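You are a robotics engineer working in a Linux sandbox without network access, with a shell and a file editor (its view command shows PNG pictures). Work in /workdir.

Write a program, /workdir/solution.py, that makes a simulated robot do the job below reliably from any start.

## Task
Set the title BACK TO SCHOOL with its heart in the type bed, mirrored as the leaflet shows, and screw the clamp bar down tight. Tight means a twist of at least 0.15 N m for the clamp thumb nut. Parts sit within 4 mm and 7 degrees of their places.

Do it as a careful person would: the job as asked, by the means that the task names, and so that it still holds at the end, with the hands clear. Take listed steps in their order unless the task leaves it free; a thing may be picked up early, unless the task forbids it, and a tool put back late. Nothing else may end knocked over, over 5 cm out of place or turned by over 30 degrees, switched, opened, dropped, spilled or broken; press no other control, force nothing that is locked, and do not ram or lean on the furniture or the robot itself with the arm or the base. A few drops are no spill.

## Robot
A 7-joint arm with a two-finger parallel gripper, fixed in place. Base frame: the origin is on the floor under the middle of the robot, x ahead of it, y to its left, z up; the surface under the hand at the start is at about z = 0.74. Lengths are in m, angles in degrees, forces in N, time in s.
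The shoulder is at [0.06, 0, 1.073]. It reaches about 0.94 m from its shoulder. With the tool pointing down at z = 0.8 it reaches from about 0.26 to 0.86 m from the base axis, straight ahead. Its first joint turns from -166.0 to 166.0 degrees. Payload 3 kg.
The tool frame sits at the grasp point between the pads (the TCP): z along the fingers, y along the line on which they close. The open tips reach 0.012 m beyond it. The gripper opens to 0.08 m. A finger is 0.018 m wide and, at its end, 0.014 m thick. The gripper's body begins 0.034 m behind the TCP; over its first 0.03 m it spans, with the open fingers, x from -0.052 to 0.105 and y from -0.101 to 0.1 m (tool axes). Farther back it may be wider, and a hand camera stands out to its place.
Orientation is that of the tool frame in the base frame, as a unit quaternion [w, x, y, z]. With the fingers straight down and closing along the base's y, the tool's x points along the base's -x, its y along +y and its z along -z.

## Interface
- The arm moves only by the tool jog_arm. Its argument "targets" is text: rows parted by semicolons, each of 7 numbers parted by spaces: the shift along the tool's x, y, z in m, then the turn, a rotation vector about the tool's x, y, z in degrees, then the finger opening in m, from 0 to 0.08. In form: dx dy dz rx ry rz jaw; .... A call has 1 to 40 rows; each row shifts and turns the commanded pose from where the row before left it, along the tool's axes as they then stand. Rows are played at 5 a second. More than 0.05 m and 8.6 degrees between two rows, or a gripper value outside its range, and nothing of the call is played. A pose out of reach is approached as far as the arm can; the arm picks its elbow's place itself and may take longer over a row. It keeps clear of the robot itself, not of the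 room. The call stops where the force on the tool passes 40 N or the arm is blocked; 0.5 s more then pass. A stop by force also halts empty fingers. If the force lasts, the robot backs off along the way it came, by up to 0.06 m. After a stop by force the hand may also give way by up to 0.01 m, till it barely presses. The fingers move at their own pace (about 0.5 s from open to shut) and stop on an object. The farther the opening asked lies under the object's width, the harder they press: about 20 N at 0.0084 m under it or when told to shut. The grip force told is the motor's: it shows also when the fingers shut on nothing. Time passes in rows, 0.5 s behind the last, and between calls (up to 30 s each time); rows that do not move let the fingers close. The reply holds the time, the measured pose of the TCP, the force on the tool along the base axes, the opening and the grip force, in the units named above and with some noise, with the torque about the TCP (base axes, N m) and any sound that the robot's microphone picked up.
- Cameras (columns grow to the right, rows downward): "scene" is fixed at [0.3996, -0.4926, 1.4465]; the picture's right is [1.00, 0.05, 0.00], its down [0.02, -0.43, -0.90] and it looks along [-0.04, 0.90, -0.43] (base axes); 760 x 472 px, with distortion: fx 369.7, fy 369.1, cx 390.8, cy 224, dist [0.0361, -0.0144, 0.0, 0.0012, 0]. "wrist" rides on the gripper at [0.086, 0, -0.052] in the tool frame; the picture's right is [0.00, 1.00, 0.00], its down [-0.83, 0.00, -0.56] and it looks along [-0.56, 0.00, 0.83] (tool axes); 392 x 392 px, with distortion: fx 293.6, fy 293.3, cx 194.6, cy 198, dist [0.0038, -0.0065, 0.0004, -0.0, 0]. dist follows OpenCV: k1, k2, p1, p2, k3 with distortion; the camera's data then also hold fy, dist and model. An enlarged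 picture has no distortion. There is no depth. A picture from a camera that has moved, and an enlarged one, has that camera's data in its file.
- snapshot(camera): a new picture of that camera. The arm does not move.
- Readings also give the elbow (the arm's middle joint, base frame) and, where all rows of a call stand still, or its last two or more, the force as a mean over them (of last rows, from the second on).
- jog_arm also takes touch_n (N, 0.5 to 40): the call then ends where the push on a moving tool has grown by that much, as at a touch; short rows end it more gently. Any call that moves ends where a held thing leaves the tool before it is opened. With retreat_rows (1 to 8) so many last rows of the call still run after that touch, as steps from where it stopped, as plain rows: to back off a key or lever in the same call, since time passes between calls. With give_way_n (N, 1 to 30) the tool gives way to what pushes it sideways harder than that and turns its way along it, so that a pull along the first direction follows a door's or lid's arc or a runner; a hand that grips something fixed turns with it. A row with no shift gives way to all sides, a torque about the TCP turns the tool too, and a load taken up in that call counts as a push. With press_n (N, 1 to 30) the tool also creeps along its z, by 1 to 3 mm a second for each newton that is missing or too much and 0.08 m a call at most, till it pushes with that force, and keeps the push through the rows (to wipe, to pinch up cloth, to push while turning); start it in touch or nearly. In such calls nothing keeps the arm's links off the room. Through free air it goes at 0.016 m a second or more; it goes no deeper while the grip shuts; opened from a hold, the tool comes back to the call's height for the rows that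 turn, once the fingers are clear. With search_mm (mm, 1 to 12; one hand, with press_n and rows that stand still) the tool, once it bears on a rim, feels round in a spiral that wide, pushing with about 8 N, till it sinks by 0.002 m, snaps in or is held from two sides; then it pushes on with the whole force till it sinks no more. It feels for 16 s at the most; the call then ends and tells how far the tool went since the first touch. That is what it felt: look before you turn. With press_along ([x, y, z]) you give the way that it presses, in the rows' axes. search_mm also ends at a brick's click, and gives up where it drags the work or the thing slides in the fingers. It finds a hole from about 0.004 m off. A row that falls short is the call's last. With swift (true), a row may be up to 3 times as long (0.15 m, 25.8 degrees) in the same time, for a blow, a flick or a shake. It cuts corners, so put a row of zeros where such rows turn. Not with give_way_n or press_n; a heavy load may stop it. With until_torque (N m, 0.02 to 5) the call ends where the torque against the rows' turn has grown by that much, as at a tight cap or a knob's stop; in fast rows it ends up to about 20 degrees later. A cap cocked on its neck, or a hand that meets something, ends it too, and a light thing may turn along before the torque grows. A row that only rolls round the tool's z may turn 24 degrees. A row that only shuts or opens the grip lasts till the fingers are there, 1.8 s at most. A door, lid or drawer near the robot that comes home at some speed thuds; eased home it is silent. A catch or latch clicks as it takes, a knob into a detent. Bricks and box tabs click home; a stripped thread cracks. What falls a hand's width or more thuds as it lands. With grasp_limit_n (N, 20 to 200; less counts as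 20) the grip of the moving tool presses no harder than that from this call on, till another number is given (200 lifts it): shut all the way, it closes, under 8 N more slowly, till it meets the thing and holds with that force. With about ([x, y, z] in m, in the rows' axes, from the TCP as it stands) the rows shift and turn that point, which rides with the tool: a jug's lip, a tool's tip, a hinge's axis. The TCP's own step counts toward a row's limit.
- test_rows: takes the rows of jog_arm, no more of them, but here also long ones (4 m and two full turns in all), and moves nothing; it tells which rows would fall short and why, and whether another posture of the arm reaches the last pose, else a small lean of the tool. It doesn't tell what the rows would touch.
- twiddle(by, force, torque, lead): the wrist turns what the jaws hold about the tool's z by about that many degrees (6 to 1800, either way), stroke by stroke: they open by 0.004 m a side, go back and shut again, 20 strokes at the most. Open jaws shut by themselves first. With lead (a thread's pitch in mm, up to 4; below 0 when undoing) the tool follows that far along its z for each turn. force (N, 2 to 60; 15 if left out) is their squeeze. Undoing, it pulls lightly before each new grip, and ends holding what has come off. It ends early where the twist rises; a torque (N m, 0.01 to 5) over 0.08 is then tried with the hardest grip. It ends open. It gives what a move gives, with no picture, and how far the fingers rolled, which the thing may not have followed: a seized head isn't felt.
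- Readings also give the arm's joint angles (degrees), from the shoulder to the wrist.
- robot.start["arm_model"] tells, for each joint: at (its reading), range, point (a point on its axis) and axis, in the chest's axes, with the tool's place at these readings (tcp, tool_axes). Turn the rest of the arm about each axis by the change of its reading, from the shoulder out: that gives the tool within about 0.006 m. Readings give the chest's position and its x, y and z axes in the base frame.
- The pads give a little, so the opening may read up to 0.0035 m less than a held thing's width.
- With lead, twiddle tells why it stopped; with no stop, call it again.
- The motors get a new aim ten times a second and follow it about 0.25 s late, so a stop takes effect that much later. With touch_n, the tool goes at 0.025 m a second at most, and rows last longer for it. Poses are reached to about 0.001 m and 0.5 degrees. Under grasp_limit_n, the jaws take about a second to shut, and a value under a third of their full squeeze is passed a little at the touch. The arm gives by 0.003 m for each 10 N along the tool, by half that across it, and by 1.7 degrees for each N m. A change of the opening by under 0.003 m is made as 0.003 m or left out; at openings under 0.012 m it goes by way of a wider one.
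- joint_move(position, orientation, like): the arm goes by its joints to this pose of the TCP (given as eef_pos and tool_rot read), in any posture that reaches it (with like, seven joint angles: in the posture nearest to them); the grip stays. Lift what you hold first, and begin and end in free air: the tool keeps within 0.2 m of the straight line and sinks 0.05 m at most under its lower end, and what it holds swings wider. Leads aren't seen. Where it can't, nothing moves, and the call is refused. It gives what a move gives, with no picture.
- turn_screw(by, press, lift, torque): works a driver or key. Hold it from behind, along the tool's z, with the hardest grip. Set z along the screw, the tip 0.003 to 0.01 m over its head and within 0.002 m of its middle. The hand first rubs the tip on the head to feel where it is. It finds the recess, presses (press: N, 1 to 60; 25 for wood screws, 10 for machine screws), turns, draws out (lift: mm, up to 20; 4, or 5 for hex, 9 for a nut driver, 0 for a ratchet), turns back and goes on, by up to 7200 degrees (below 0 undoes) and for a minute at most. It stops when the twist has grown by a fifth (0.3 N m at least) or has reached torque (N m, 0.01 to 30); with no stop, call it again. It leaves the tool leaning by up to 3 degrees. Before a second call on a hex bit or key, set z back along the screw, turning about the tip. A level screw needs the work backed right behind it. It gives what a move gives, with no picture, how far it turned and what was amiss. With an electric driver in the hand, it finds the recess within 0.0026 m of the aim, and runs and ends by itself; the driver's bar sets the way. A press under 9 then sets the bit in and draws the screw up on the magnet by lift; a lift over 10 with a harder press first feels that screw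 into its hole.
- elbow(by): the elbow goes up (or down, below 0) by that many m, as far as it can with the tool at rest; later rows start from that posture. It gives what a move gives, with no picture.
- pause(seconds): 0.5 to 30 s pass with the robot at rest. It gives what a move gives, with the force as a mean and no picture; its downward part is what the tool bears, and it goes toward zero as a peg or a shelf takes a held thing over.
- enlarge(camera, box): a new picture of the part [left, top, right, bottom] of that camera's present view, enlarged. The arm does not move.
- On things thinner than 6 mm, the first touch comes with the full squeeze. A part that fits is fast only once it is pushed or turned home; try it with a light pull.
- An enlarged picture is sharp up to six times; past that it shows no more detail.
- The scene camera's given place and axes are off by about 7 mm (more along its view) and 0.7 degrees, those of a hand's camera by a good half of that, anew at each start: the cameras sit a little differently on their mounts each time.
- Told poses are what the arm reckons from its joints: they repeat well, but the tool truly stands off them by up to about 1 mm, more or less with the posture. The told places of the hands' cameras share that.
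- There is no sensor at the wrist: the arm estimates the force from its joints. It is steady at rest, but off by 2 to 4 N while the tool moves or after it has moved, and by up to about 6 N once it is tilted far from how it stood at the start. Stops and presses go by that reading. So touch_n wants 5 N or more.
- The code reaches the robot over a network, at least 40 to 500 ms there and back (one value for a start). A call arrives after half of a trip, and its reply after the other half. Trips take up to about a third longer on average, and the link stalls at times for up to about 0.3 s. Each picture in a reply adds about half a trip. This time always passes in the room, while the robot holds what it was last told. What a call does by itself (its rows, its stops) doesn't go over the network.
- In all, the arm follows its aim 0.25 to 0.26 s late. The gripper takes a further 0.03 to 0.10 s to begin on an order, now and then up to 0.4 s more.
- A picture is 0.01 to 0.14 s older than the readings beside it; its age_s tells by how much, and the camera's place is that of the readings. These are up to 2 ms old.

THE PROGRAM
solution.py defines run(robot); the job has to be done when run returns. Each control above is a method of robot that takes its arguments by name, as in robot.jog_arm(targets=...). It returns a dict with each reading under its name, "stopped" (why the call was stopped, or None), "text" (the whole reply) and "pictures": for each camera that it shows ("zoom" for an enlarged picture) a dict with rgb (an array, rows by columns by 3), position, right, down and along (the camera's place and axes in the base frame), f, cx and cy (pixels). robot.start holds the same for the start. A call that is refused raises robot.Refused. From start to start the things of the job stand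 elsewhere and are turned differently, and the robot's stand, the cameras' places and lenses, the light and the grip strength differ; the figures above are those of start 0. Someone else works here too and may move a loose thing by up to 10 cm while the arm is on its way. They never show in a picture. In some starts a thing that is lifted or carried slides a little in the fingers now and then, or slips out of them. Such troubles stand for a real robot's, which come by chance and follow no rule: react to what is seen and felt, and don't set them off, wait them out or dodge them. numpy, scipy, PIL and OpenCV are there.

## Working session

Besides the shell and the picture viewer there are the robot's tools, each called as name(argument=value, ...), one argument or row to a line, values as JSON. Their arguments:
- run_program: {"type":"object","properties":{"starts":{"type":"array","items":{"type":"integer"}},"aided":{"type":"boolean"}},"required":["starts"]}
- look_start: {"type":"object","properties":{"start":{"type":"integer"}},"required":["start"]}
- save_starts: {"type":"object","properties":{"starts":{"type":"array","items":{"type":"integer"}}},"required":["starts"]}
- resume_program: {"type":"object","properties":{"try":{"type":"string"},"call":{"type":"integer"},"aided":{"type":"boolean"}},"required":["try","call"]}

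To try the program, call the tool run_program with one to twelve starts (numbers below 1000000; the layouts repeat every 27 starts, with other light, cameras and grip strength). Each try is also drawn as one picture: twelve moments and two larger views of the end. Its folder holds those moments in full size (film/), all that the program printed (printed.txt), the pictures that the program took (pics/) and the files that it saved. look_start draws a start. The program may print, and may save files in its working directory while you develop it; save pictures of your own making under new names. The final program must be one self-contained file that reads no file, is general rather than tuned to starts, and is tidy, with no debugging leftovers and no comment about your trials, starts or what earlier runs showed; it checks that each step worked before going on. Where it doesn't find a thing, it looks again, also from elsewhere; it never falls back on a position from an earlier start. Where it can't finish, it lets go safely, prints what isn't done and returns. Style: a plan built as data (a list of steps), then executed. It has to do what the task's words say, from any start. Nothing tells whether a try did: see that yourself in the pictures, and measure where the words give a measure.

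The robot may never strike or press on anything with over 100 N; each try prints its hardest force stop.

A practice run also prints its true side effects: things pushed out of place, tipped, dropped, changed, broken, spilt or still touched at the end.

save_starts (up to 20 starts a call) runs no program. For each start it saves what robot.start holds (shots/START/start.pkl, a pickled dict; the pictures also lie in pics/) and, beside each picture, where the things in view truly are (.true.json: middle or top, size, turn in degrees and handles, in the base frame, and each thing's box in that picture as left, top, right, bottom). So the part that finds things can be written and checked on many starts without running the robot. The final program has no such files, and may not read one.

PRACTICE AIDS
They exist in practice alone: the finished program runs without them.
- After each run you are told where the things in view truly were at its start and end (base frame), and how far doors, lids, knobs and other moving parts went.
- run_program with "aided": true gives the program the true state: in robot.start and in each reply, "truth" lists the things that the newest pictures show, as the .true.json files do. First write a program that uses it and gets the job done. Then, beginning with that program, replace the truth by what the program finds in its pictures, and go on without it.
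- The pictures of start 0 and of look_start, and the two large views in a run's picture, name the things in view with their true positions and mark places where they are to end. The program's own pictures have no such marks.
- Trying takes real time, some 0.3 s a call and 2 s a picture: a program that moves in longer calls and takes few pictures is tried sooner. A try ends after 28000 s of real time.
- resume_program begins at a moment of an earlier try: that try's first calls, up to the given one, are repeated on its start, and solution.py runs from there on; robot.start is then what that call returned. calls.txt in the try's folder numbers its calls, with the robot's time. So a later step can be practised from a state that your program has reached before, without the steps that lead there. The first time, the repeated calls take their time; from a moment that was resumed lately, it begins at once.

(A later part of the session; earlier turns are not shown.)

run_program(
  starts=[165,166,167,172,173,175,176,177,178,180,181,186],
  aided=true,
)

```text
start 165: the program ran to its end; ended at 1090 s after 573 calls; force stops 0; side effects: none; picture: runs/026_start165/film.png
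truly, at the start (base frame, m): steel type bed middle [0.401, 0.417, 0.758], turned 47.0 degrees; letter b type block middle [0.488, 0.546, 0.758], turned 62.0 degrees; letter a type block middle [0.764, 0.371, 0.758], turned 140.0 degrees; letter c type block middle [0.547, 0.512, 0.758], turned -108.0 degrees; letter k type block middle [0.279, 0.577, 0.758], turned 132.0 degrees; heart type block middle [0.585, 0.243, 0.755], turned -83.0 degrees; letter t type block middle [0.74, 0.176, 0.752], turned 143.0 degrees; letter o type block middle [0.385, 0.543, 0.758], turned 80.0 degrees; letter s type block middle [0.732, 0.511, 0.758], turned -165.0 degrees; letter c type block middle [0.276, 0.464, 0.752], turned -36.0 degrees; letter h type block middle [0.776, 0.222, 0.755], turned 82.0 degrees; letter o type block middle [0.21, 0.643, 0.758], turned 95.0 degrees; letter o type block middle [0.538, 0.411, 0.758], turned -53.0 degrees; letter l type block middle [0.407, 0.622, 0.758], turned 70.0 degrees; black clamp bar middle [0.562, 0.582, 0.752], turned -33.0 degrees; clamp thumb nut middle [0.643, 0.608, 0.751], turned -131.0 degrees
truly, at the end (base frame, m): steel type bed middle [0.401, 0.416, 0.758], turned 46.0 degrees; letter b type block middle [0.426, 0.474, 0.768], turned 46.0 degrees; letter a type block middle [0.413, 0.46, 0.767], turned 46.0 degrees; letter c type block middle [0.437, 0.424, 0.767], turned 46.0 degrees; letter k type block middle [0.388, 0.433, 0.766], turned 46.0 degrees; heart type block middle [0.373, 0.418, 0.765], turned 46.0 degrees; letter t type block middle [0.36, 0.404, 0.765], turned 46.0 degrees; letter o type block middle [0.345, 0.389, 0.764], turned 46.0 degrees; letter s type block middle [0.448, 0.436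, 0.767], turned 46.0 degrees; letter c type block middle [0.4, 0.447, 0.767], turned 46.0 degrees; letter h type block middle [0.424, 0.41, 0.766], turned 46.0 degrees; letter o type block middle [0.397, 0.383, 0.765], turned 46.0 degrees; letter o type block middle [0.41, 0.396, 0.766], turned -134.0 degrees; letter l type block middle [0.384, 0.369, 0.765], turned 46.0 degrees; black clamp bar middle [0.401, 0.416, 0.767], turned -134.0 degrees; clamp thumb nut middle [0.474, 0.493, 0.773], turned 60.0 degrees
The title is set and clamped.

start 166: the program ran to its end; ended at 1132 s after 528 calls; force stops 0; side effects: none; picture: runs/026_start166/film.png
truly, at the start (base frame, m): steel type bed middle [0.453, 0.297, 0.759], turned 2.0 degrees; letter b type block middle [0.54, 0.637, 0.758], turned -176.0 degrees; letter a type block middle [0.58, 0.201, 0.758], turned 175.0 degrees; letter c type block middle [0.607, 0.508, 0.758], turned 89.0 degrees; letter k type block middle [0.263, 0.492, 0.755], turned 92.0 degrees; heart type block middle [0.668, 0.092, 0.755], turned -86.0 degrees; letter t type block middle [0.798, 0.26, 0.758], turned 58.0 degrees; letter o type block middle [0.287, 0.554, 0.758], turned -124.0 degrees; letter s type block middle [0.751, 0.389, 0.758], turned -135.0 degrees; letter c type block middle [0.342, 0.456, 0.758], turned 78.0 degrees; letter h type block middle [0.729, 0.03, 0.752], turned 128.0 degrees; letter o type block middle [0.33, 0.598, 0.758], turned -127.0 degrees; letter o type block middle [0.784, 0.155, 0.758], turned 93.0 degrees; letter l type block middle [0.42, 0.601, 0.758], turned -120.0 degrees; black clamp bar middle [0.58, 0.438, 0.759], turned -45.0 degrees; clamp thumb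 nut middle [0.546, 0.571, 0.751], turned -133.0 degrees
truly, at the end (base frame, m): steel type bed middle [0.452, 0.298, 0.759], turned 2.0 degrees; letter b type block middle [0.511, 0.321, 0.768], turned 2.0 degrees; letter a type block middle [0.492, 0.32, 0.768], turned 2.0 degrees; letter c type block middle [0.483, 0.278, 0.767], turned 2.0 degrees; letter k type block middle [0.455, 0.319, 0.767], turned 2.0 degrees; heart type block middle [0.434, 0.318, 0.766], turned 2.0 degrees; letter t type block middle [0.414, 0.318, 0.766], turned 2.0 degrees; letter o type block middle [0.394, 0.316, 0.765], turned -177.0 degrees; letter s type block middle [0.5, 0.279, 0.767], turned 2.0 degrees; letter c type block middle [0.473, 0.32, 0.767], turned 2.0 degrees; letter h type block middle [0.465, 0.277, 0.766], turned 2.0 degrees; letter o type block middle [0.445, 0.276, 0.766], turned -178.0 degrees; letter o type block middle [0.426, 0.275, 0.765], turned -178.0 degrees; letter l type block middle [0.407, 0.275, 0.765], turned 2.0 degrees; black clamp bar middle [0.451, 0.298, 0.767], turned -178.0 degrees; clamp thumb nut middle [0.346, 0.294, 0.767], turned -180.0 degrees
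The title is set and clamped.

start 167: the program ran to its end; ended at 1227 s after 612 calls; force stops 0; side effects: none; picture: runs/026_start167/film.png
truly, at the start (base frame, m): steel type bed middle [0.326, 0.404, 0.758], turned -135.0 degrees; letter b type block middle [0.402, 0.771, 0.758], turned -12.0 degrees; letter a type block middle [0.434, 0.355, 0.758], turned -157.0 degrees; letter c type block middle [0.503, 0.44, 0.758], turned 137.0 degrees; letter k type block middle [0.202, 0.611, 0.758], turned -50.0 degrees; heart type block middle [0.533, 0.285, 0.758], turned -150.0 degrees; letter t type block middle [0.72, 0.208, 0.749], turned 121.0 degrees; letter o type block middle [0.332, 0.559, 0.758], turned 175.0 degrees; letter s type block middle [0.554, 0.544, 0.758], turned 150.0 degrees; letter c type block middle [0.224, 0.484, 0.752], turned 82.0 degrees; letter h type block middle [0.504, 0.12, 0.752], turned 28.0 degrees; letter o type block middle [0.123, 0.631, 0.754], turned 155.0 degrees; letter o type block middle [0.658, 0.162, 0.756], turned -105.0 degrees; letter l type block middle [0.366, 0.735, 0.758], turned 98.0 degrees; black clamp bar middle [0.482, 0.537, 0.759], turned -45.0 degrees; clamp thumb nut middle [0.476, 0.613, 0.751], turned -62.0 degrees
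truly, at the end (base frame, m): steel type bed middle [0.326, 0.404, 0.758], turned -135.0 degrees; letter b type block middle [0.298, 0.346, 0.764], turned -135.0 degrees; letter a type block middle [0.311, 0.359, 0.765], turned -135.0 degrees; letter c type block middle [0.289, 0.397, 0.765], turned -135.0 degrees; letter k type block middle [0.338, 0.386, 0.766], turned -135.0 degrees; heart type block middle [0.353, 0.4, 0.766], turned -135.0 degrees; letter t type block middle [0.366, 0.415, 0.767], turned -136.0 degrees; letter o type block middle [0.38, 0.428, 0.767], turned 46.0 degrees; letter s type block middle [0.278, 0.385, 0.765], turned -135.0 degrees; letter c type block middle [0.325, 0.373, 0.765], turned -135.0 degrees; letter h type block middle [0.303, 0.41, 0.765], turned -135.0 degrees; letter o type block middle [0.317, 0.423, 0.766], turned -135.0 degrees; letter o type block middle [0.33, 0.437, 0.767], turned 45.0 degrees; letter l type block middle [0.344, 0.451, 0.767], turned -137.0 degrees; black clamp bar middle [0.325, 0.403, 0.767], turned 44.0 degrees; clamp thumb nut middle [0.401, 0.478, 0.773], turned -94.0 degrees
set T in the long pocket: the fingers met something on their way in
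set T in the long pocket: the fingers met something on their way in
set T in the long pocket: the fingers met something on their way in
The title is set and clamped.

start 172: the program ran to its end; ended at 1333 s after 659 calls; force stops 0; side effects: none; picture: runs/026_start172/film.png
truly, at the start (base frame, m): steel type bed middle [0.505, 0.304, 0.759], turned 82.0 degrees; letter b type block middle [0.633, 0.532, 0.758], turned -71.0 degrees; letter a type block middle [0.744, 0.056, 0.752], turned 111.0 degrees; letter c type block middle [0.641, 0.468, 0.758], turned -29.0 degrees; letter k type block middle [0.342, 0.53, 0.758], turned -59.0 degrees; heart type block middle [0.417, 0.165, 0.752], turned 44.0 degrees; letter t type block middle [0.605, 0.026, 0.752], turned -49.0 degrees; letter o type block middle [0.405, 0.443, 0.758], turned -131.0 degrees; letter s type block middle [0.704, 0.402, 0.758], turned 57.0 degrees; letter c type block middle [0.281, 0.502, 0.758], turned -160.0 degrees; letter h type block middle [0.765, 0.264, 0.758], turned -167.0 degrees; letter o type block middle [0.314, 0.634, 0.758], turned -45.0 degrees; letter o type block middle [0.625, 0.134, 0.755], turned -77.0 degrees; letter l type block middle [0.398, 0.627, 0.758], turned -59.0 degrees; black clamp bar middle [0.544, 0.474, 0.759], turned -45.0 degrees; clamp thumb nut middle [0.469, 0.654, 0.751], turned 105.0 degrees
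truly, at the end (base frame, m): steel type bed middle [0.505, 0.304, 0.759], turned 81.0 degrees; letter b type block middle [0.493, 0.367, 0.768], turned 81.0 degrees; letter a type block middle [0.49, 0.348, 0.768], turned 81.0 degrees; letter c type block middle [0.488, 0.329, 0.767], turned 81.0 degrees; letter k type block middle [0.485, 0.311, 0.767], turned 81.0 degrees; heart type block middle [0.482, 0.291, 0.767], turned 81.0 degrees; letter t type block middle [0.479, 0.271, 0.766], turned 81.0 degrees; letter o type block middle [0.476, 0.252, 0.766], turned -99.0 degrees; letter s type block middle [0.533, 0.347, 0.768], turned 81.0 degrees; letter c type block middle [0.53, 0.331, 0.768], turned 81.0 degrees; letter h type block middle [0.527, 0.312, 0.768], turned 81.0 degrees; letter o type block middle [0.522, 0.274, 0.767], turned -99.0 degrees; letter o type block middle [0.524, 0.293, 0.767], turned -99.0 degrees; letter l type block middle [0.519, 0.255, 0.767], turned 81.0 degrees; black clamp bar middle [0.505, 0.304, 0.768], turned -99.0 degrees; clamp thumb nut middle [0.489, 0.199, 0.769], turned 51.0 degrees
set B in the long pocket: the arm was stopped (stopped in row 20: the held thing left the tool; the commanded pose is now the measured one)
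inspect the work: out of place: left nut
inspect the work: out of place: left nut
inspect the work: out of place: left nut
inspect the work: out of place: left nut
inspect the work: out of place: left nut
inspect the work: out of place: left nut
Not done: inspect the work

start 173: the program ran to its end; ended at 1224 s after 617 calls; force stops 0; side effects: none; picture: runs/026_start173/film.png
truly, at the start (base frame, m): steel type bed middle [0.538, 0.441, 0.761], turned -42.0 degrees; letter b type block middle [0.583, 0.609, 0.758], turned -158.0 degrees; letter a type block middle [0.766, 0.097, 0.752], turned -43.0 degrees; letter c type block middle [0.665, 0.354, 0.758], turned -45.0 degrees; letter k type block middle [0.321, 0.581, 0.758], turned -80.0 degrees; heart type block middle [0.607, 0.274, 0.758], turned -54.0 degrees; letter t type block middle [0.391, 0.308, 0.752], turned -2.0 degrees; letter o type block middle [0.298, 0.53, 0.755], turned 168.0 degrees; letter s type block middle [0.689, 0.435, 0.758], turned -16.0 degrees; letter c type block middle [0.254, 0.586, 0.756], turned 90.0 degrees; letter h type block middle [0.704, 0.274, 0.758], turned -173.0 degrees; letter o type block middle [0.373, 0.627, 0.758], turned -42.0 degrees; letter o type block middle [0.826, 0.243, 0.758], turned -108.0 degrees; letter l type block middle [0.551, 0.644, 0.758], turned -179.0 degrees; black clamp bar middle [0.747, 0.498, 0.752], turned 149.0 degrees; clamp thumb nut middle [0.578, 0.543, 0.751], turned 160.0 degrees
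truly, at the end (base frame, m): steel type bed middle [0.538, 0.44, 0.761], turned -42.0 degrees; letter b type block middle [0.597, 0.416, 0.769], turned -42.0 degrees; letter a type block middle [0.583, 0.428, 0.769], turned -42.0 degrees; letter c type block middle [0.569, 0.441, 0.769], turned -42.0 degrees; letter k type block middle [0.555, 0.453, 0.769], turned -42.0 degrees; heart type block middle [0.54, 0.467, 0.769], turned -42.0 degrees; letter t type block middle [0.525, 0.48, 0.769], turned -42.0 degrees; letter o type block middle [0.518, 0.429, 0.769], turned 138.0 degrees; letter s type block middle [0.559, 0.393, 0.769], turned -42.0 degrees; letter c type block middle [0.547, 0.404, 0.769], turned -42.0 degrees; letter h type block middle [0.533, 0.416, 0.769], turned -42.0 degrees; letter o type block middle [0.509, 0.494, 0.769], turned -42.0 degrees; letter o type block middle [0.504, 0.442, 0.769], turned 138.0 degrees; letter l type block middle [0.49, 0.455, 0.769], turned -43.0 degrees; black clamp bar middle [0.537, 0.439, 0.769], turned 138.0 degrees; clamp thumb nut middle [0.617, 0.369, 0.772], turned -122.0 degrees
The title is set and clamped.

start 175: the program ran to its end; ended at 992 s after 554 calls; force stops 0; side effects: none; picture: runs/026_start175/film.png
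truly, at the start (base frame, m): steel type bed middle [0.513, 0.371, 0.761], turned -45.0 degrees; letter b type block middle [0.599, 0.521, 0.758], turned 68.0 degrees; letter a type block middle [0.819, 0.081, 0.752], turned -178.0 degrees; letter c type block middle [0.622, 0.474, 0.758], turned -128.0 degrees; letter k type block middle [0.357, 0.303, 0.752], turned -146.0 degrees; heart type block middle [0.658, 0.122, 0.758], turned 128.0 degrees; letter t type block middle [0.791, 0.18, 0.758], turned -1.0 degrees; letter o type block middle [0.33, 0.424, 0.755], turned 168.0 degrees; letter s type block middle [0.732, 0.391, 0.758], turned 163.0 degrees; letter c type block middle [0.324, 0.573, 0.758], turned 12.0 degrees; letter h type block middle [0.637, 0.237, 0.758], turned 35.0 degrees; letter o type block middle [0.302, 0.486, 0.758], turned -114.0 degrees; letter o type block middle [0.44, 0.288, 0.752], turned -132.0 degrees; letter l type block middle [0.66, 0.516, 0.758], turned -145.0 degrees; black clamp bar middle [0.58, 0.438, 0.759], turned -45.0 degrees; clamp thumb nut middle [0.571, 0.571, 0.751], turned -168.0 degrees
truly, at the end (base frame, m): steel type bed middle [0.512, 0.369, 0.761], turned -45.0 degrees; letter b type block middle [0.569, 0.342, 0.769], turned -45.0 degrees; letter a type block middle [0.556, 0.355, 0.769], turned -45.0 degrees; letter c type block middle [0.543, 0.369, 0.769], turned -45.0 degrees; letter k type block middle [0.53, 0.382, 0.769], turned -45.0 degrees; heart type block middle [0.515, 0.396, 0.769], turned -45.0 degrees; letter t type block middle [0.501, 0.411, 0.769], turned -45.0 degrees; letter o type block middle [0.491, 0.36, 0.769], turned 135.0 degrees; letter s type block middle [0.53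, 0.321, 0.769], turned -45.0 degrees; letter c type block middle [0.518, 0.333, 0.769], turned -45.0 degrees; letter h type block middle [0.505, 0.346, 0.769], turned -45.0 degrees; letter o type block middle [0.478, 0.374, 0.769], turned 135.0 degrees; letter o type block middle [0.486, 0.425, 0.769], turned 135.0 degrees; letter l type block middle [0.465, 0.387, 0.769], turned -45.0 degrees; black clamp bar middle [0.513, 0.369, 0.769], turned -45.0 degrees; clamp thumb nut middle [0.437, 0.444, 0.772], turned 136.0 degrees
set K in the long pocket: the arm was stopped (stopped in row 14: the held thing left the tool; the commanded pose is now the measured one)
The title is set and clamped.

start 176: the program ran to its end; ended at 1075 s after 568 calls; force stops 0; side effects: none; picture: runs/026_start176/film.png
truly, at the start (base frame, m): steel type bed middle [0.407, 0.477, 0.761], turned -45.0 degrees; letter b type block middle [0.297, 0.689, 0.758], turned 154.0 degrees; letter a type block middle [0.629, 0.139, 0.752], turned 163.0 degrees; letter c type block middle [0.564, 0.482, 0.758], turned 133.0 degrees; letter k type block middle [0.289, 0.602, 0.758], turned -46.0 degrees; heart type block middle [0.71, 0.29, 0.758], turned -137.0 degrees; letter t type block middle [0.371, 0.211, 0.752], turned 121.0 degrees; letter o type block middle [0.15, 0.537, 0.752], turned 120.0 degrees; letter s type block middle [0.569, 0.375, 0.758], turned 26.0 degrees; letter c type block middle [0.214, 0.684, 0.758], turned -172.0 degrees; letter h type block middle [0.625, 0.236, 0.758], turned 162.0 degrees; letter o type block middle [0.246, 0.504, 0.752], turned -17.0 degrees; letter o type block middle [0.353, 0.4, 0.754], turned 5.0 degrees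; letter l type block middle [0.402, 0.707, 0.758], turned -89.0 degrees; black clamp bar middle [0.665, 0.489, 0.752], turned 127.0 degrees; clamp thumb nut middle [0.506, 0.657, 0.751], turned -147.0 degrees
truly, at the end (base frame, m): steel type bed middle [0.406, 0.476, 0.761], turned -45.0 degrees; letter b type block middle [0.463, 0.449, 0.769], turned -45.0 degrees; letter a type block middle [0.45, 0.462, 0.769], turned -45.0 degrees; letter c type block middle [0.437, 0.475, 0.769], turned -45.0 degrees; letter k type block middle [0.424, 0.488, 0.769], turned -45.0 degrees; heart type block middle [0.409, 0.503, 0.769], turned -45.0 degrees; letter t type block middle [0.395, 0.517, 0.769], turned -45.0 degrees; letter o type block middle [0.373, 0.48, 0.769], turned 135.0 degrees; letter s type block middle [0.424, 0.428, 0.769], turned -45.0 degrees; letter c type block middle [0.413, 0.44, 0.769], turned -45.0 degrees; letter h type block middle [0.4, 0.453, 0.769], turned -45.0 degrees; letter o type block middle [0.386, 0.467, 0.769], turned 135.0 degrees; letter o type block middle [0.381, 0.532, 0.769], turned -45.0 degrees; letter l type block middle [0.359, 0.494, 0.769], turned -45.0 degrees; black clamp bar middle [0.406, 0.476, 0.769], turned 135.0 degrees; clamp thumb nut middle [0.481, 0.401, 0.772], turned -71.0 degrees
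set B in the long pocket: the arm was stopped (stopped in row 28: the held thing left the tool; the commanded pose is now the measured one)
The title is set and clamped.

start 177: the program ran to its end; ended at 1066 s after 584 calls; force stops 0; side effects: none; picture: runs/026_start177/film.png
truly, at the start (base frame, m): steel type bed middle [0.499, 0.414, 0.759], turned 46.0 degrees; letter b type block middle [0.61, 0.646, 0.758], turned 106.0 degrees; letter a type block middle [0.714, 0.284, 0.758], turned -173.0 degrees; letter c type block middle [0.507, 0.596, 0.758], turned 15.0 degrees; letter k type block middle [0.431, 0.601, 0.758], turned -116.0 degrees; heart type block middle [0.591, 0.254, 0.752], turned 93.0 degrees; letter t type block middle [0.534, 0.278, 0.752], turned -35.0 degrees; letter o type block middle [0.4, 0.568, 0.758], turned 114.0 degrees; letter s type block middle [0.736, 0.479, 0.758], turned 121.0 degrees; letter c type block middle [0.371, 0.497, 0.752], turned 170.0 degrees; letter h type block middle [0.75, 0.412, 0.758], turned -80.0 degrees; letter o type block middle [0.436, 0.525, 0.758], turned -87.0 degrees; letter o type block middle [0.882, 0.263, 0.752], turned 15.0 degrees; letter l type block middle [0.402, 0.71, 0.758], turned -51.0 degrees; black clamp bar middle [0.58, 0.58, 0.759], turned -45.0 degrees; clamp thumb nut middle [0.429, 0.668, 0.751], turned 29.0 degrees
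truly, at the end (base frame, m): steel type bed middle [0.498, 0.414, 0.759], turned 45.0 degrees; letter b type block middle [0.525, 0.47, 0.768], turned 45.0 degrees; letter a type block middle [0.512, 0.457, 0.768], turned 45.0 degrees; letter c type block middle [0.534, 0.42, 0.767], turned 45.0 degrees; letter k type block middle [0.486, 0.431, 0.767], turned 45.0 degrees; heart type block middle [0.471, 0.416, 0.766], turned 45.0 degrees; letter t type block middle [0.457, 0.402, 0.765], turned 45.0 degrees; letter o type block middle [0.507, 0.394, 0.766], turned 45.0 degrees; letter s type block middle [0.546, 0.432, 0.768], turned 45.0 degrees; letter c type block middle [0.499, 0.444, 0.767], turned 45.0 degrees; letter h type block middle [0.521, 0.407, 0.767], turned 45.0 degrees; letter o type block middle [0.443, 0.388, 0.765], turned -134.0 degrees; letter o type block middle [0.494, 0.38, 0.766], turned 45.0 degrees; letter l type block middle [0.481, 0.367, 0.765], turned 45.0 degrees; black clamp bar middle [0.497, 0.413, 0.767], turned 45.0 degrees; clamp thumb nut middle [0.423, 0.339, 0.767], turned -24.0 degrees
set O in the short pocket: the fingers met something on their way in
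The title is set and clamped.

start 178: the program ran to its end; ended at 1341 s after 651 calls; force stops 0; side effects: none; picture: runs/026_start178/film.png
truly, at the start (base frame, m): steel type bed middle [0.443, 0.344, 0.759], turned -99.0 degrees; letter b type block middle [0.397, 0.651, 0.758], turned 170.0 degrees; letter a type block middle [0.682, 0.199, 0.758], turned -115.0 degrees; letter c type block middle [0.757, 0.409, 0.758], turned 20.0 degrees; letter k type block middle [0.368, 0.554, 0.758], turned 119.0 degrees; heart type block middle [0.741, 0.137, 0.758], turned -150.0 degrees; letter t type block middle [0.597, 0.191, 0.758], turned -19.0 degrees; letter o type block middle [0.335, 0.628, 0.758], turned 18.0 degrees; letter s type block middle [0.715, 0.459, 0.758], turned -64.0 degrees; letter c type block middle [0.394, 0.503, 0.758], turned -58.0 degrees; letter h type block middle [0.703, 0.272, 0.758], turned 99.0 degrees; letter o type block middle [0.199, 0.59, 0.758], turned -16.0 degrees; letter o type block middle [0.784, 0.213, 0.758], turned -152.0 degrees; letter l type block middle [0.48, 0.691, 0.758], turned -25.0 degrees; black clamp bar middle [0.544, 0.474, 0.759], turned -45.0 degrees; clamp thumb nut middle [0.504, 0.636, 0.751], turned -120.0 degrees
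truly, at the end (base frame, m): steel type bed middle [0.444, 0.345, 0.759], turned -99.0 degrees; letter b type block middle [0.455, 0.282, 0.766], turned -99.0 degrees; letter a type block middle [0.458, 0.301, 0.766], turned -99.0 degrees; letter c type block middle [0.418, 0.317, 0.766], turned -99.0 degrees; letter k type block middle [0.463, 0.338, 0.767], turned -99.0 degrees; heart type block middle [0.466, 0.358, 0.768], turned -99.0 degrees; letter t type block middle [0.469, 0.378, 0.768], turned -99.0 degrees; letter o type block middle [0.472, 0.398, 0.768], turned 81.0 degrees; letter s type block middle [0.416, 0.301, 0.765], turned -99.0 degrees; letter c type block middle [0.461, 0.319, 0.767], turned -99.0 degrees; letter h type block middle [0.421, 0.336, 0.766], turned -99.0 degrees; letter o type block middle [0.424, 0.355, 0.767], turned -99.0 degrees; letter o type block middle [0.426, 0.374, 0.767], turned -98.0 degrees; letter l type block middle [0.429, 0.392, 0.767], turned -99.0 degrees; black clamp bar middle [0.443, 0.344, 0.768], turned 82.0 degrees; clamp thumb nut middle [0.459, 0.449, 0.773], turned -180.0 degrees
inspect the work: out of place: right nut
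inspect the work: out of place: right nut
inspect the work: out of place: right nut
inspect the work: out of place: right nut
inspect the work: out of place: right nut
inspect the work: out of place: right nut
Not done: inspect the work

start 180: the program ran to its end; ended at 1186 s after 658 calls; force stops 0; side effects: none; picture: runs/026_start180/film.png
truly, at the start (base frame, m): steel type bed middle [0.451, 0.424, 0.759], turned -96.0 degrees; letter b type block middle [0.402, 0.68, 0.758], turned -133.0 degrees; letter a type block middle [0.785, 0.237, 0.756], turned -75.0 degrees; letter c type block middle [0.56, 0.56, 0.758], turned 139.0 degrees; letter k type block middle [0.238, 0.614, 0.758], turned -30.0 degrees; heart type block middle [0.39, 0.241, 0.752], turned -162.0 degrees; letter t type block middle [0.692, 0.189, 0.758], turned -42.0 degrees; letter o type block middle [0.25, 0.555, 0.752], turned 156.0 degrees; letter s type block middle [0.682, 0.474, 0.758], turned -29.0 degrees; letter c type block middle [0.307, 0.658, 0.758], turned 70.0 degrees; letter h type block middle [0.682, 0.298, 0.758], turned 77.0 degrees; letter o type block middle [0.213, 0.423, 0.752], turned 90.0 degrees; letter o type block middle [0.75, 0.379, 0.758], turned -1.0 degrees; letter l type block middle [0.389, 0.629, 0.758], turned -45.0 degrees; black clamp bar middle [0.465, 0.736, 0.752], turned -61.0 degrees; clamp thumb nut middle [0.583, 0.652, 0.751], turned -33.0 degrees
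truly, at the end (base frame, m): steel type bed middle [0.45, 0.423, 0.759], turned -96.0 degrees; letter b type block middle [0.465, 0.361, 0.766], turned -96.0 degrees; letter a type block middle [0.467, 0.38, 0.767], turned -96.0 degrees; letter c type block middle [0.469, 0.398, 0.767], turned -96.0 degrees; letter k type block middle [0.47, 0.417, 0.767], turned -96.0 degrees; heart type block middle [0.472, 0.437, 0.768], turned -96.0 degrees; letter t type block middle [0.475, 0.457, 0.768], turned -96.0 degrees; letter o type block middle [0.43, 0.433, 0.767], turned 84.0 degrees; letter s type block middle [0.425, 0.378, 0.766], turned -96.0 degrees; letter c type block middle [0.427, 0.395, 0.766], turned -96.0 degrees; letter h type block middle [0.429, 0.413, 0.766], turned -96.0 degrees; letter o type block middle [0.477, 0.477, 0.769], turned 84.0 degrees; letter o type block middle [0.432, 0.452, 0.767], turned 84.0 degrees; letter l type block middle [0.434, 0.469, 0.768], turned -96.0 degrees; black clamp bar middle [0.45, 0.422, 0.768], turned -96.0 degrees; clamp thumb nut middle [0.462, 0.528, 0.773], turned -40.0 degrees
inspect the work: out of place: right nut
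inspect the work: out of place: right nut
inspect the work: out of place: right nut
inspect the work: out of place: right nut
inspect the work: out of place: right nut
inspect the work: out of place: right nut
Not done: inspect the work

start 181: the program ran to its end; ended at 1034 s after 573 calls; force stops 0; side effects: none; picture: runs/026_start181/film.png
truly, at the start (base frame, m): steel type bed middle [0.625, 0.05, 0.761], turned -90.0 degrees; letter b type block middle [0.714, 0.157, 0.758], turned 125.0 degrees; letter a type block middle [0.585, -0.341, 0.755], turned -14.0 degrees; letter c type block middle [0.828, 0.126, 0.758], turned -130.0 degrees; letter k type block middle [0.457, 0.36, 0.752], turned -179.0 degrees; heart type block middle [0.746, -0.267, 0.758], turned 115.0 degrees; letter t type block middle [0.445, -0.085, 0.752], turned 55.0 degrees; letter o type block middle [0.551, 0.263, 0.758], turned -167.0 degrees; letter s type block middle [0.661, -0.132, 0.758], turned 173.0 degrees; letter c type block middle [0.435, 0.209, 0.752], turned 38.0 degrees; letter h type block middle [0.543, -0.274, 0.756], turned 92.0 degrees; letter o type block middle [0.48, 0.112, 0.752], turned 109.0 degrees; letter o type block middle [0.719, -0.318, 0.758], turned 178.0 degrees; letter l type block middle [0.782, 0.187, 0.758], turned -41.0 degrees; black clamp bar middle [0.794, -0.063, 0.752], turned 84.0 degrees; clamp thumb nut middle [0.688, 0.225, 0.751], turned -55.0 degrees
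truly, at the end (base frame, m): steel type bed middle [0.624, 0.05, 0.761], turned -90.0 degrees; letter b type block middle [0.646, -0.01, 0.769], turned -90.0 degrees; letter a type block middle [0.646, 0.008, 0.769], turned -90.0 degrees; letter c type block middle [0.645, 0.027, 0.769], turned -90.0 degrees; letter k type block middle [0.645, 0.046, 0.769], turned -90.0 degrees; heart type block middle [0.645, 0.066, 0.769], turned -90.0 degrees; letter t type block middle [0.645, 0.086, 0.769], turned -90.0 degrees; letter o type block middle [0.603, 0.057, 0.769], turned 90.0 degrees; letter s type block middle [0.603, 0.003, 0.769], turned -90.0 degrees; letter c type block middle [0.603, 0.019, 0.769], turned -90.0 degrees; letter h type block middle [0.603, 0.038, 0.769], turned -90.0 degrees; letter o type block middle [0.645, 0.106, 0.769], turned -90.0 degrees; letter o type block middle [0.603, 0.076, 0.769], turned 90.0 degrees; letter l type block middle [0.603, 0.095, 0.769], turned -90.0 degrees; black clamp bar middle [0.624, 0.05, 0.769], turned 90.0 degrees; clamp thumb nut middle [0.624, 0.156, 0.772], turned -122.0 degrees
set L in the short pocket: the L does not stand in its place
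The title is set and clamped.

start 186: the program ran to its end; ended at 1238 s after 638 calls; force stops 0; side effects: none; picture: runs/026_start186/film.png
truly, at the start (base frame, m): steel type bed middle [0.663, 0.263, 0.761], turned 75.0 degrees; letter b type block middle [0.723, 0.428, 0.758], turned -124.0 degrees; letter a type block middle [0.66, -0.122, 0.758], turned 93.0 degrees; letter c type block middle [0.842, 0.086, 0.758], turned 21.0 degrees; letter k type block middle [0.585, 0.537, 0.755], turned -108.0 degrees; heart type block middle [0.616, -0.155, 0.751], turned 95.0 degrees; letter t type block middle [0.592, 0.099, 0.756], turned -52.0 degrees; letter o type block middle [0.584, 0.441, 0.755], turned -47.0 degrees; letter s type block middle [0.839, 0.165, 0.758], turned 119.0 degrees; letter c type block middle [0.582, 0.581, 0.754], turned -149.0 degrees; letter h type block middle [0.756, -0.1, 0.758], turned -43.0 degrees; letter o type block middle [0.689, 0.481, 0.758], turned 29.0 degrees; letter o type block middle [0.76, -0.038, 0.758], turned -168.0 degrees; letter l type block middle [0.809, 0.397, 0.758], turned -91.0 degrees; black clamp bar middle [0.855, 0.32, 0.752], turned 88.0 degrees; clamp thumb nut middle [0.811, 0.235, 0.751], turned 65.0 degrees
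truly, at the end (base frame, m): steel type bed middle [0.662, 0.263, 0.761], turned 75.0 degrees; letter b type block middle [0.657, 0.327, 0.769], turned 75.0 degrees; letter a type block middle [0.653, 0.309, 0.769], turned 75.0 degrees; letter c type block middle [0.648, 0.29, 0.769], turned 75.0 degrees; letter k type block middle [0.643, 0.273, 0.769], turned 75.0 degrees; heart type block middle [0.637, 0.253, 0.769], turned 75.0 degrees; letter t type block middle [0.632, 0.234, 0.769], turned 75.0 degrees; letter o type block middle [0.627, 0.214, 0.769], turned -105.0 degrees; letter s type block middle [0.695, 0.303, 0.769], turned 75.0 degrees; letter c type block middle [0.69, 0.287, 0.769], turned 75.0 degrees; letter h type block middle [0.686, 0.269, 0.769], turned 75.0 degrees; letter o type block middle [0.68, 0.251, 0.769], turned 75.0 degrees; letter o type block middle [0.676, 0.232, 0.769], turned -105.0 degrees; letter l type block middle [0.671, 0.214, 0.769], turned 75.0 degrees; black clamp bar middle [0.663, 0.263, 0.769], turned 75.0 degrees; clamp thumb nut middle [0.69, 0.366, 0.772], turned 141.0 degrees
The title is set and clamped.
```

```bash
cd /workdir; for s in 172 178 180; do echo == $s; grep -E "nut \[|=====.*(nut|inspect|bar)|study|stud |bar \[|torque" runs/026_start$s/notes.txt | sed -n '/===== 18/,$p' | head -48 | cut -c1-150; done
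```

```text
== 172
#420 ===== 18 lay the clamp bar on robot 734s real 929s
#444 ===== 19 seat the clamp bar robot 783s real 990s
#450 study [ 0.16 -0.62 -0.96  0.19  0.05  0.06] [ 0.    0.   -1.34 -0.29 -1.18 -0.  ] 0.8371
#452 bar [-0.77  1.27  0.27 -0.78 -0.31  0.89] 0.7554
#452 ===== 20 start the right nut robot 792s real 1005s
#473 stud [ 0.21  0.13 -0.   -0.    0.    0.  ]
#483 nut [-0.22 -0.08  6.04  0.02  0.56 -0.  ] 0.9144
#483 ===== 21 tighten the right nut robot 843s real 1089s
#487 nut [ 0.24  0.02  6.25 -0.75  0.32  0.  ] 0.9084
#496 nut [-0.99  0.1   4.41 -0.52  0.35 -0.  ] 0.9117
#503 nut [-1.06  0.06  2.16 -0.47  0.43 -0.  ] 0.9151
#510 nut [-0.95  0.02  0.76 -0.66  0.27 -0.  ] 0.9133
#511 stopped: the twist at the wrist rose to the torque asked for
#516 nut [-0.94  0.04  0.68 -0.58  0.28 -0.  ] 0.9141
#517 stopped: the twist at the wrist rose to the torque asked for
#523 ===== 22 start the left nut robot 1026s real 1434s
#537 stud [-1.14  0.17 -0.   -0.   -0.   -0.  ]
#545 nut [-0.19  0.35  6.19  0.03  0.43  0.  ] 0.9115
#545 ===== 23 tighten the left nut robot 1064s real 1499s
#549 nut [-1.41  0.17  6.65 -0.47  0.65 -0.  ] 0.9133
#558 nut [-0.83  0.15  4.35 -0.4   0.46 -0.  ] 0.9156
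#565 nut [-0.86  0.03  2.2  -0.45  0.37 -0.  ] 0.9152
#572 nut [-0.82  0.04  0.77 -0.45  0.4   0.  ] 0.9176
#573 stopped: the twist at the wrist rose to the torque asked for
#578 nut [-2.02  0.02  0.73 -0.48  0.39 -0.  ] 0.9177
#579 stopped: the twist at the wrist rose to the torque asked for
#585 ===== 24 inspect the work robot 1245s real 1803s
#591 study [-1.85 -0.94 -1.76  0.1  -0.07 -0.01] [ 0.    0.   -2.63 -0.27 -1.2  -0.  ] 0.8054
#596 nut [-0.24  0.52  0.87  0.26  0.61  0.  ] 0.9153
#597 nut [ 0.3   0.78  0.9  -0.02 -0.6  -0.  ] 0.6071
#603 study [-0.28 -0.17  0.28  0.01 -0.01  0.  ] [-0.   -0.   -2.35 -0.26 -1.21 -0.  ] 0.7733
#608 nut [-0.12  0.42  0.56  0.21  0.67  0.  ] 0.9157
#609 nut [ 0.35  0.83  0.85 -0.02 -0.69 -0.  ] 0.6086
#615 study [ 0.24  0.03 -0.06 -0.01  0.03 -0.03] [-0.    0.   -2.41 -0.27 -1.18 -0.  ] 0.7857
#620 nut [-0.27  0.51  0.9   0.22  0.53  0.  ] 0.9156
#621 nut [ 0.25  0.64  0.76 -0.05 -0.62 -0.  ] 0.6044
#627 study [ 0.65 -0.28  1.2   0.03 -0.   -0.02] [ 0.    0.   -1.2  -0.24 -1.18 -0.  ] 0.8183
#632 nut [-0.39  0.61  1.07 -0.    0.51  0.  ] 0.9159
#633 nut [ 0.04  0.62  0.45 -0.12 -0.77 -0.  ] 0.6033
#639 study [-0.07 -0.18  0.06 -0.06 -0.13  0.03] [ 0.   -0.   -1.15 -0.29 -1.3  -0.  ] 0.8249
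#644 nut [-0.24  0.5   0.93  0.21  0.57  0.  ] 0.9153
#645 nut [ 0.28  0.57  0.61 -0.14 -0.61 -0.  ] 0.6038
#651 study [-0.45  0.38 -1.3  -0.12  0.04  0.06] [ 0.    0.   -2.46 -0.41 -1.26 -0.  ] 0.8088
#656 nut [-0.01  0.34  0.44  0.36  0.71  0.  ] 0.9163
#657 nut [ 0.4   0.83  0.83  0.07 -0.61 -0.  ] 0.6085
== 178
#418 ===== 18 lay the clamp bar on robot 741s real 947s
#443 ===== 19 seat the clamp bar robot 795s real 1010s
#449 study [-0.71  0.43 -0.54  0.12  0.01  0.08] [ 0.    0.   -2.34  0.63  1.47 -0.01] 0.8321
#451 bar [ 0.81 -0.2   0.29  0.81 -0.57  0.99] 0.8321
#451 ===== 20 start the right nut robot 804s real 1025s
#465 stud [ 1.18 -0.14  0.    0.    0.   -0.  ]
#475 nut [-0.27  0.68  6.99  0.3   0.61 -0.  ] 0.9111
#475 ===== 21 tighten the right nut robot 848s real 1093s
#479 nut [-1.66  0.04  6.73 -0.15  0.8   0.  ] 0.9168
#488 nut [-1.05  0.05  4.28 -0.25  0.46 -0.  ] 0.9101
#495 nut [-1.13 -0.06  2.06 -0.23  0.35 -0.  ] 0.9126
#502 nut [-0.97 -0.1   0.62 -0.32  0.24  0.  ] 0.9114
#503 stopped: the twist at the wrist rose to the torque asked for
#508 nut [-1.12  0.03  0.74 -0.34  0.26 -0.  ] 0.9135
#509 stopped: the twist at the wrist rose to the torque asked for
#515 ===== 22 start the left nut robot 1032s real 1441s
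#529 stud [-0.09  0.   -0.    0.   -0.    0.  ]
#537 nut [-0.07  0.11  6.2   0.31  0.44 -0.  ] 0.9074
#537 ===== 23 tighten the left nut robot 1069s real 1501s
#541 nut [ 0.29 -0.05  6.18 -0.3   0.18 -0.  ] 0.9053
#550 nut [-0.59 -0.04  4.28 -0.22  0.46 -0.  ] 0.9161
#557 nut [-0.65 -0.    2.02 -0.12  0.37  0.  ] 0.9077
#564 nut [-0.45 -0.01  0.56 -0.18  0.35 -0.  ] 0.916
#565 stopped: the twist at the wrist rose to the torque asked for
#570 nut [-0.52  0.08  0.6  -0.19  0.35 -0.  ] 0.9158
#571 stopped: the twist at the wrist rose to the torque asked for
#577 ===== 24 inspect the work robot 1252s real 1817s
#583 study [-0.6   0.2  -0.4  -0.04  0.11  0.1 ] [ 0.    0.   -2.27  0.63  1.43 -0.01] 0.863
#588 nut [-0.11  0.52  0.14  0.15 -0.62 -0.  ] 0.6064
#589 nut [-0.17  0.38  0.7   0.5   0.23  0.  ] 0.9119
#595 study [-0.08 -0.05 -0.11 -0.11 -0.07 -0.08] [ 0.   -0.   -2.39  0.51  1.36 -0.01] 0.8186
#600 nut [-0.26  0.45  0.16  0.07 -0.76 -0.  ] 0.6054
#601 nut [-0.54  0.7   1.33  0.38  0.16  0.  ] 0.9146
#607 study [-0.   -0.36  0.25 -0.1   0.02  0.04] [ 0.    0.   -2.14  0.41  1.37 -0.  ] 0.8616
#612 nut [-0.21  0.53  0.4  -0.06 -0.67 -0.  ] 0.6097
#613 nut [-0.37  0.44  0.98  0.22  0.19  0.  ] 0.9147
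#619 study [-0.19  0.08  0.25  0.05  0.07  0.01] [ 0.    0.   -1.88  0.47  1.44 -0.01] 0.7922
#624 nut [-0.13  0.44  0.39  0.15 -0.52 -0.  ] 0.6091
#625 nut [-0.29  0.41  0.94  0.3   0.18  0.  ] 0.9142
#631 study [ 0.14  0.54 -0.15 -0.03 -0.05  0.  ] [ 0.    0.   -2.03  0.44  1.39 -0.01] 0.779
#636 nut [-0.26  0.53  0.22 -0.01 -0.65 -0.  ] 0.6112
#637 nut [-0.41  0.59  1.1   0.25  0.18  0.  ] 0.9141
#643 study [-0.2  -0.41  0.23  0.15  0.03  0.01] [ 0.   -0.   -1.8   0.59  1.41 -0.01] 0.8104
#648 nut [-0.04  0.7   0.54  0.25 -0.67 -0.  ] 0.607
#649 nut [-0.44  0.63  1.19  0.42  0.17  0.  ] 0.9121
== 180
#374 ===== 18 lay the clamp bar on robot 568s real 756s
#414 ===== 19 seat the clamp bar robot 640s real 866s
#420 study [ 0.14  0.23 -0.54 -0.36  0.08 -0.02] [-0.    0.   -3.06  0.27  1.08 -0.  ] 0.8091
#422 bar [ 0.96  0.08  1.14  0.95 -1.18  0.62] 0.832
#422 ===== 20 start the right nut robot 648s real 880s
#452 stud [ 1.01 -0.2   0.    0.    0.   -0.  ]
#464 nut [-0.44  0.1   6.67  0.09  0.68 -0.  ] 0.9126
#464 ===== 21 tighten the right nut robot 711s real 988s
#468 nut [-1.39  0.15  6.68 -0.59  0.58  0.  ] 0.9139
#477 nut [-1.52  0.17  4.42 -0.5   0.47  0.  ] 0.9164
#484 nut [-1.61  0.14  2.22 -0.64  0.41 -0.  ] 0.9175
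#491 nut [-1.37  0.1   0.73 -0.65  0.39  0.  ] 0.9174
#492 stopped: the twist at the wrist rose to the torque asked for
#497 nut [-1.49  0.16  0.84 -0.59  0.36  0.  ] 0.9158
#498 stopped: the twist at the wrist rose to the torque asked for
#504 ===== 22 start the left nut robot 885s real 1343s
#533 stud [-0.11 -0.12 -0.    0.   -0.    0.  ]
#544 nut [ 0.17 -0.09  6.29 -0.11  0.53 -0.  ] 0.9023
#544 ===== 23 tighten the left nut robot 944s real 1452s
#548 nut [ 0.42  0.05  6.09 -0.65  0.34  0.  ] 0.9096
#557 nut [-1.07  0.17  4.28 -0.59  0.54  0.  ] 0.9185
#564 nut [-1.04  0.03  2.12 -0.6   0.5   0.  ] 0.9184
#571 nut [-0.96 -0.13  0.61 -0.66  0.44 -0.  ] 0.915
#572 stopped: the twist at the wrist rose to the torque asked for
#577 nut [-1.04 -0.01  0.87 -0.72  0.4  -0.  ] 0.9151
#578 stopped: the twist at the wrist rose to the torque asked for
#584 ===== 24 inspect the work robot 1118s real 1788s
#590 study [ 0.3  -0.12 -0.28  0.16  0.02 -0.05] [ 0.    0.   -2.81  0.47  0.98 -0.  ] 0.8288
#595 nut [-0.18  0.54  0.51  0.03 -0.81 -0.  ] 0.61
#596 nut [-0.54  0.74  1.29  0.45  0.26  0.  ] 0.9133
#602 study [ 0.05  0.18  0.04 -0.25  0.12  0.04] [ 0.    0.   -2.77  0.22  1.1  -0.  ] 0.8043
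#607 nut [-0.04  0.58  0.62 -0.26 -0.71 -0.  ] 0.6051
#608 nut [-0.39  0.65  1.11  0.17  0.35  0.  ] 0.9135
#614 study [-0.15  0.05 -0.16  0.08 -0.13 -0.02] [ 0.   -0.   -2.93  0.3   0.97 -0.  ] 0.7995
#619 nut [-0.17  0.55  0.62 -0.18 -0.85 -0.  ] 0.6045
#620 nut [-0.52  0.72  1.35  0.27  0.23  0.  ] 0.913
#626 study [ 0.09 -0.22  0.1  -0.09  0.05  0.01] [ 0.    0.   -2.83  0.21  1.03 -0.  ] 0.8126
#631 nut [-0.15  0.47  0.44 -0.29 -0.77 -0.  ] 0.6048
#632 nut [-0.56  0.64  1.2   0.21  0.31  0.  ] 0.9128
#638 study [-0.22 -0.11 -0.07  0.13 -0.07 -0.03] [ 0.    0.   -2.89  0.33  0.96 -0.  ] 0.8027
#643 nut [-0.24  0.51  0.61 -0.17 -0.8  -0.  ] 0.6048
#644 nut [-0.57  0.69  1.4   0.29  0.19  0.  ] 0.9134
#650 study [ 0.25  0.01  0.13 -0.02  0.15  0.04] [ 0.    0.   -2.77  0.32  1.11 -0.  ] 0.8207
#655 nut [ 0.26  0.67  0.95 -0.15 -0.68 -0.  ] 0.6088
#656 nut [-0.31  0.6   0.95  0.29  0.29  0.  ] 0.9148
```

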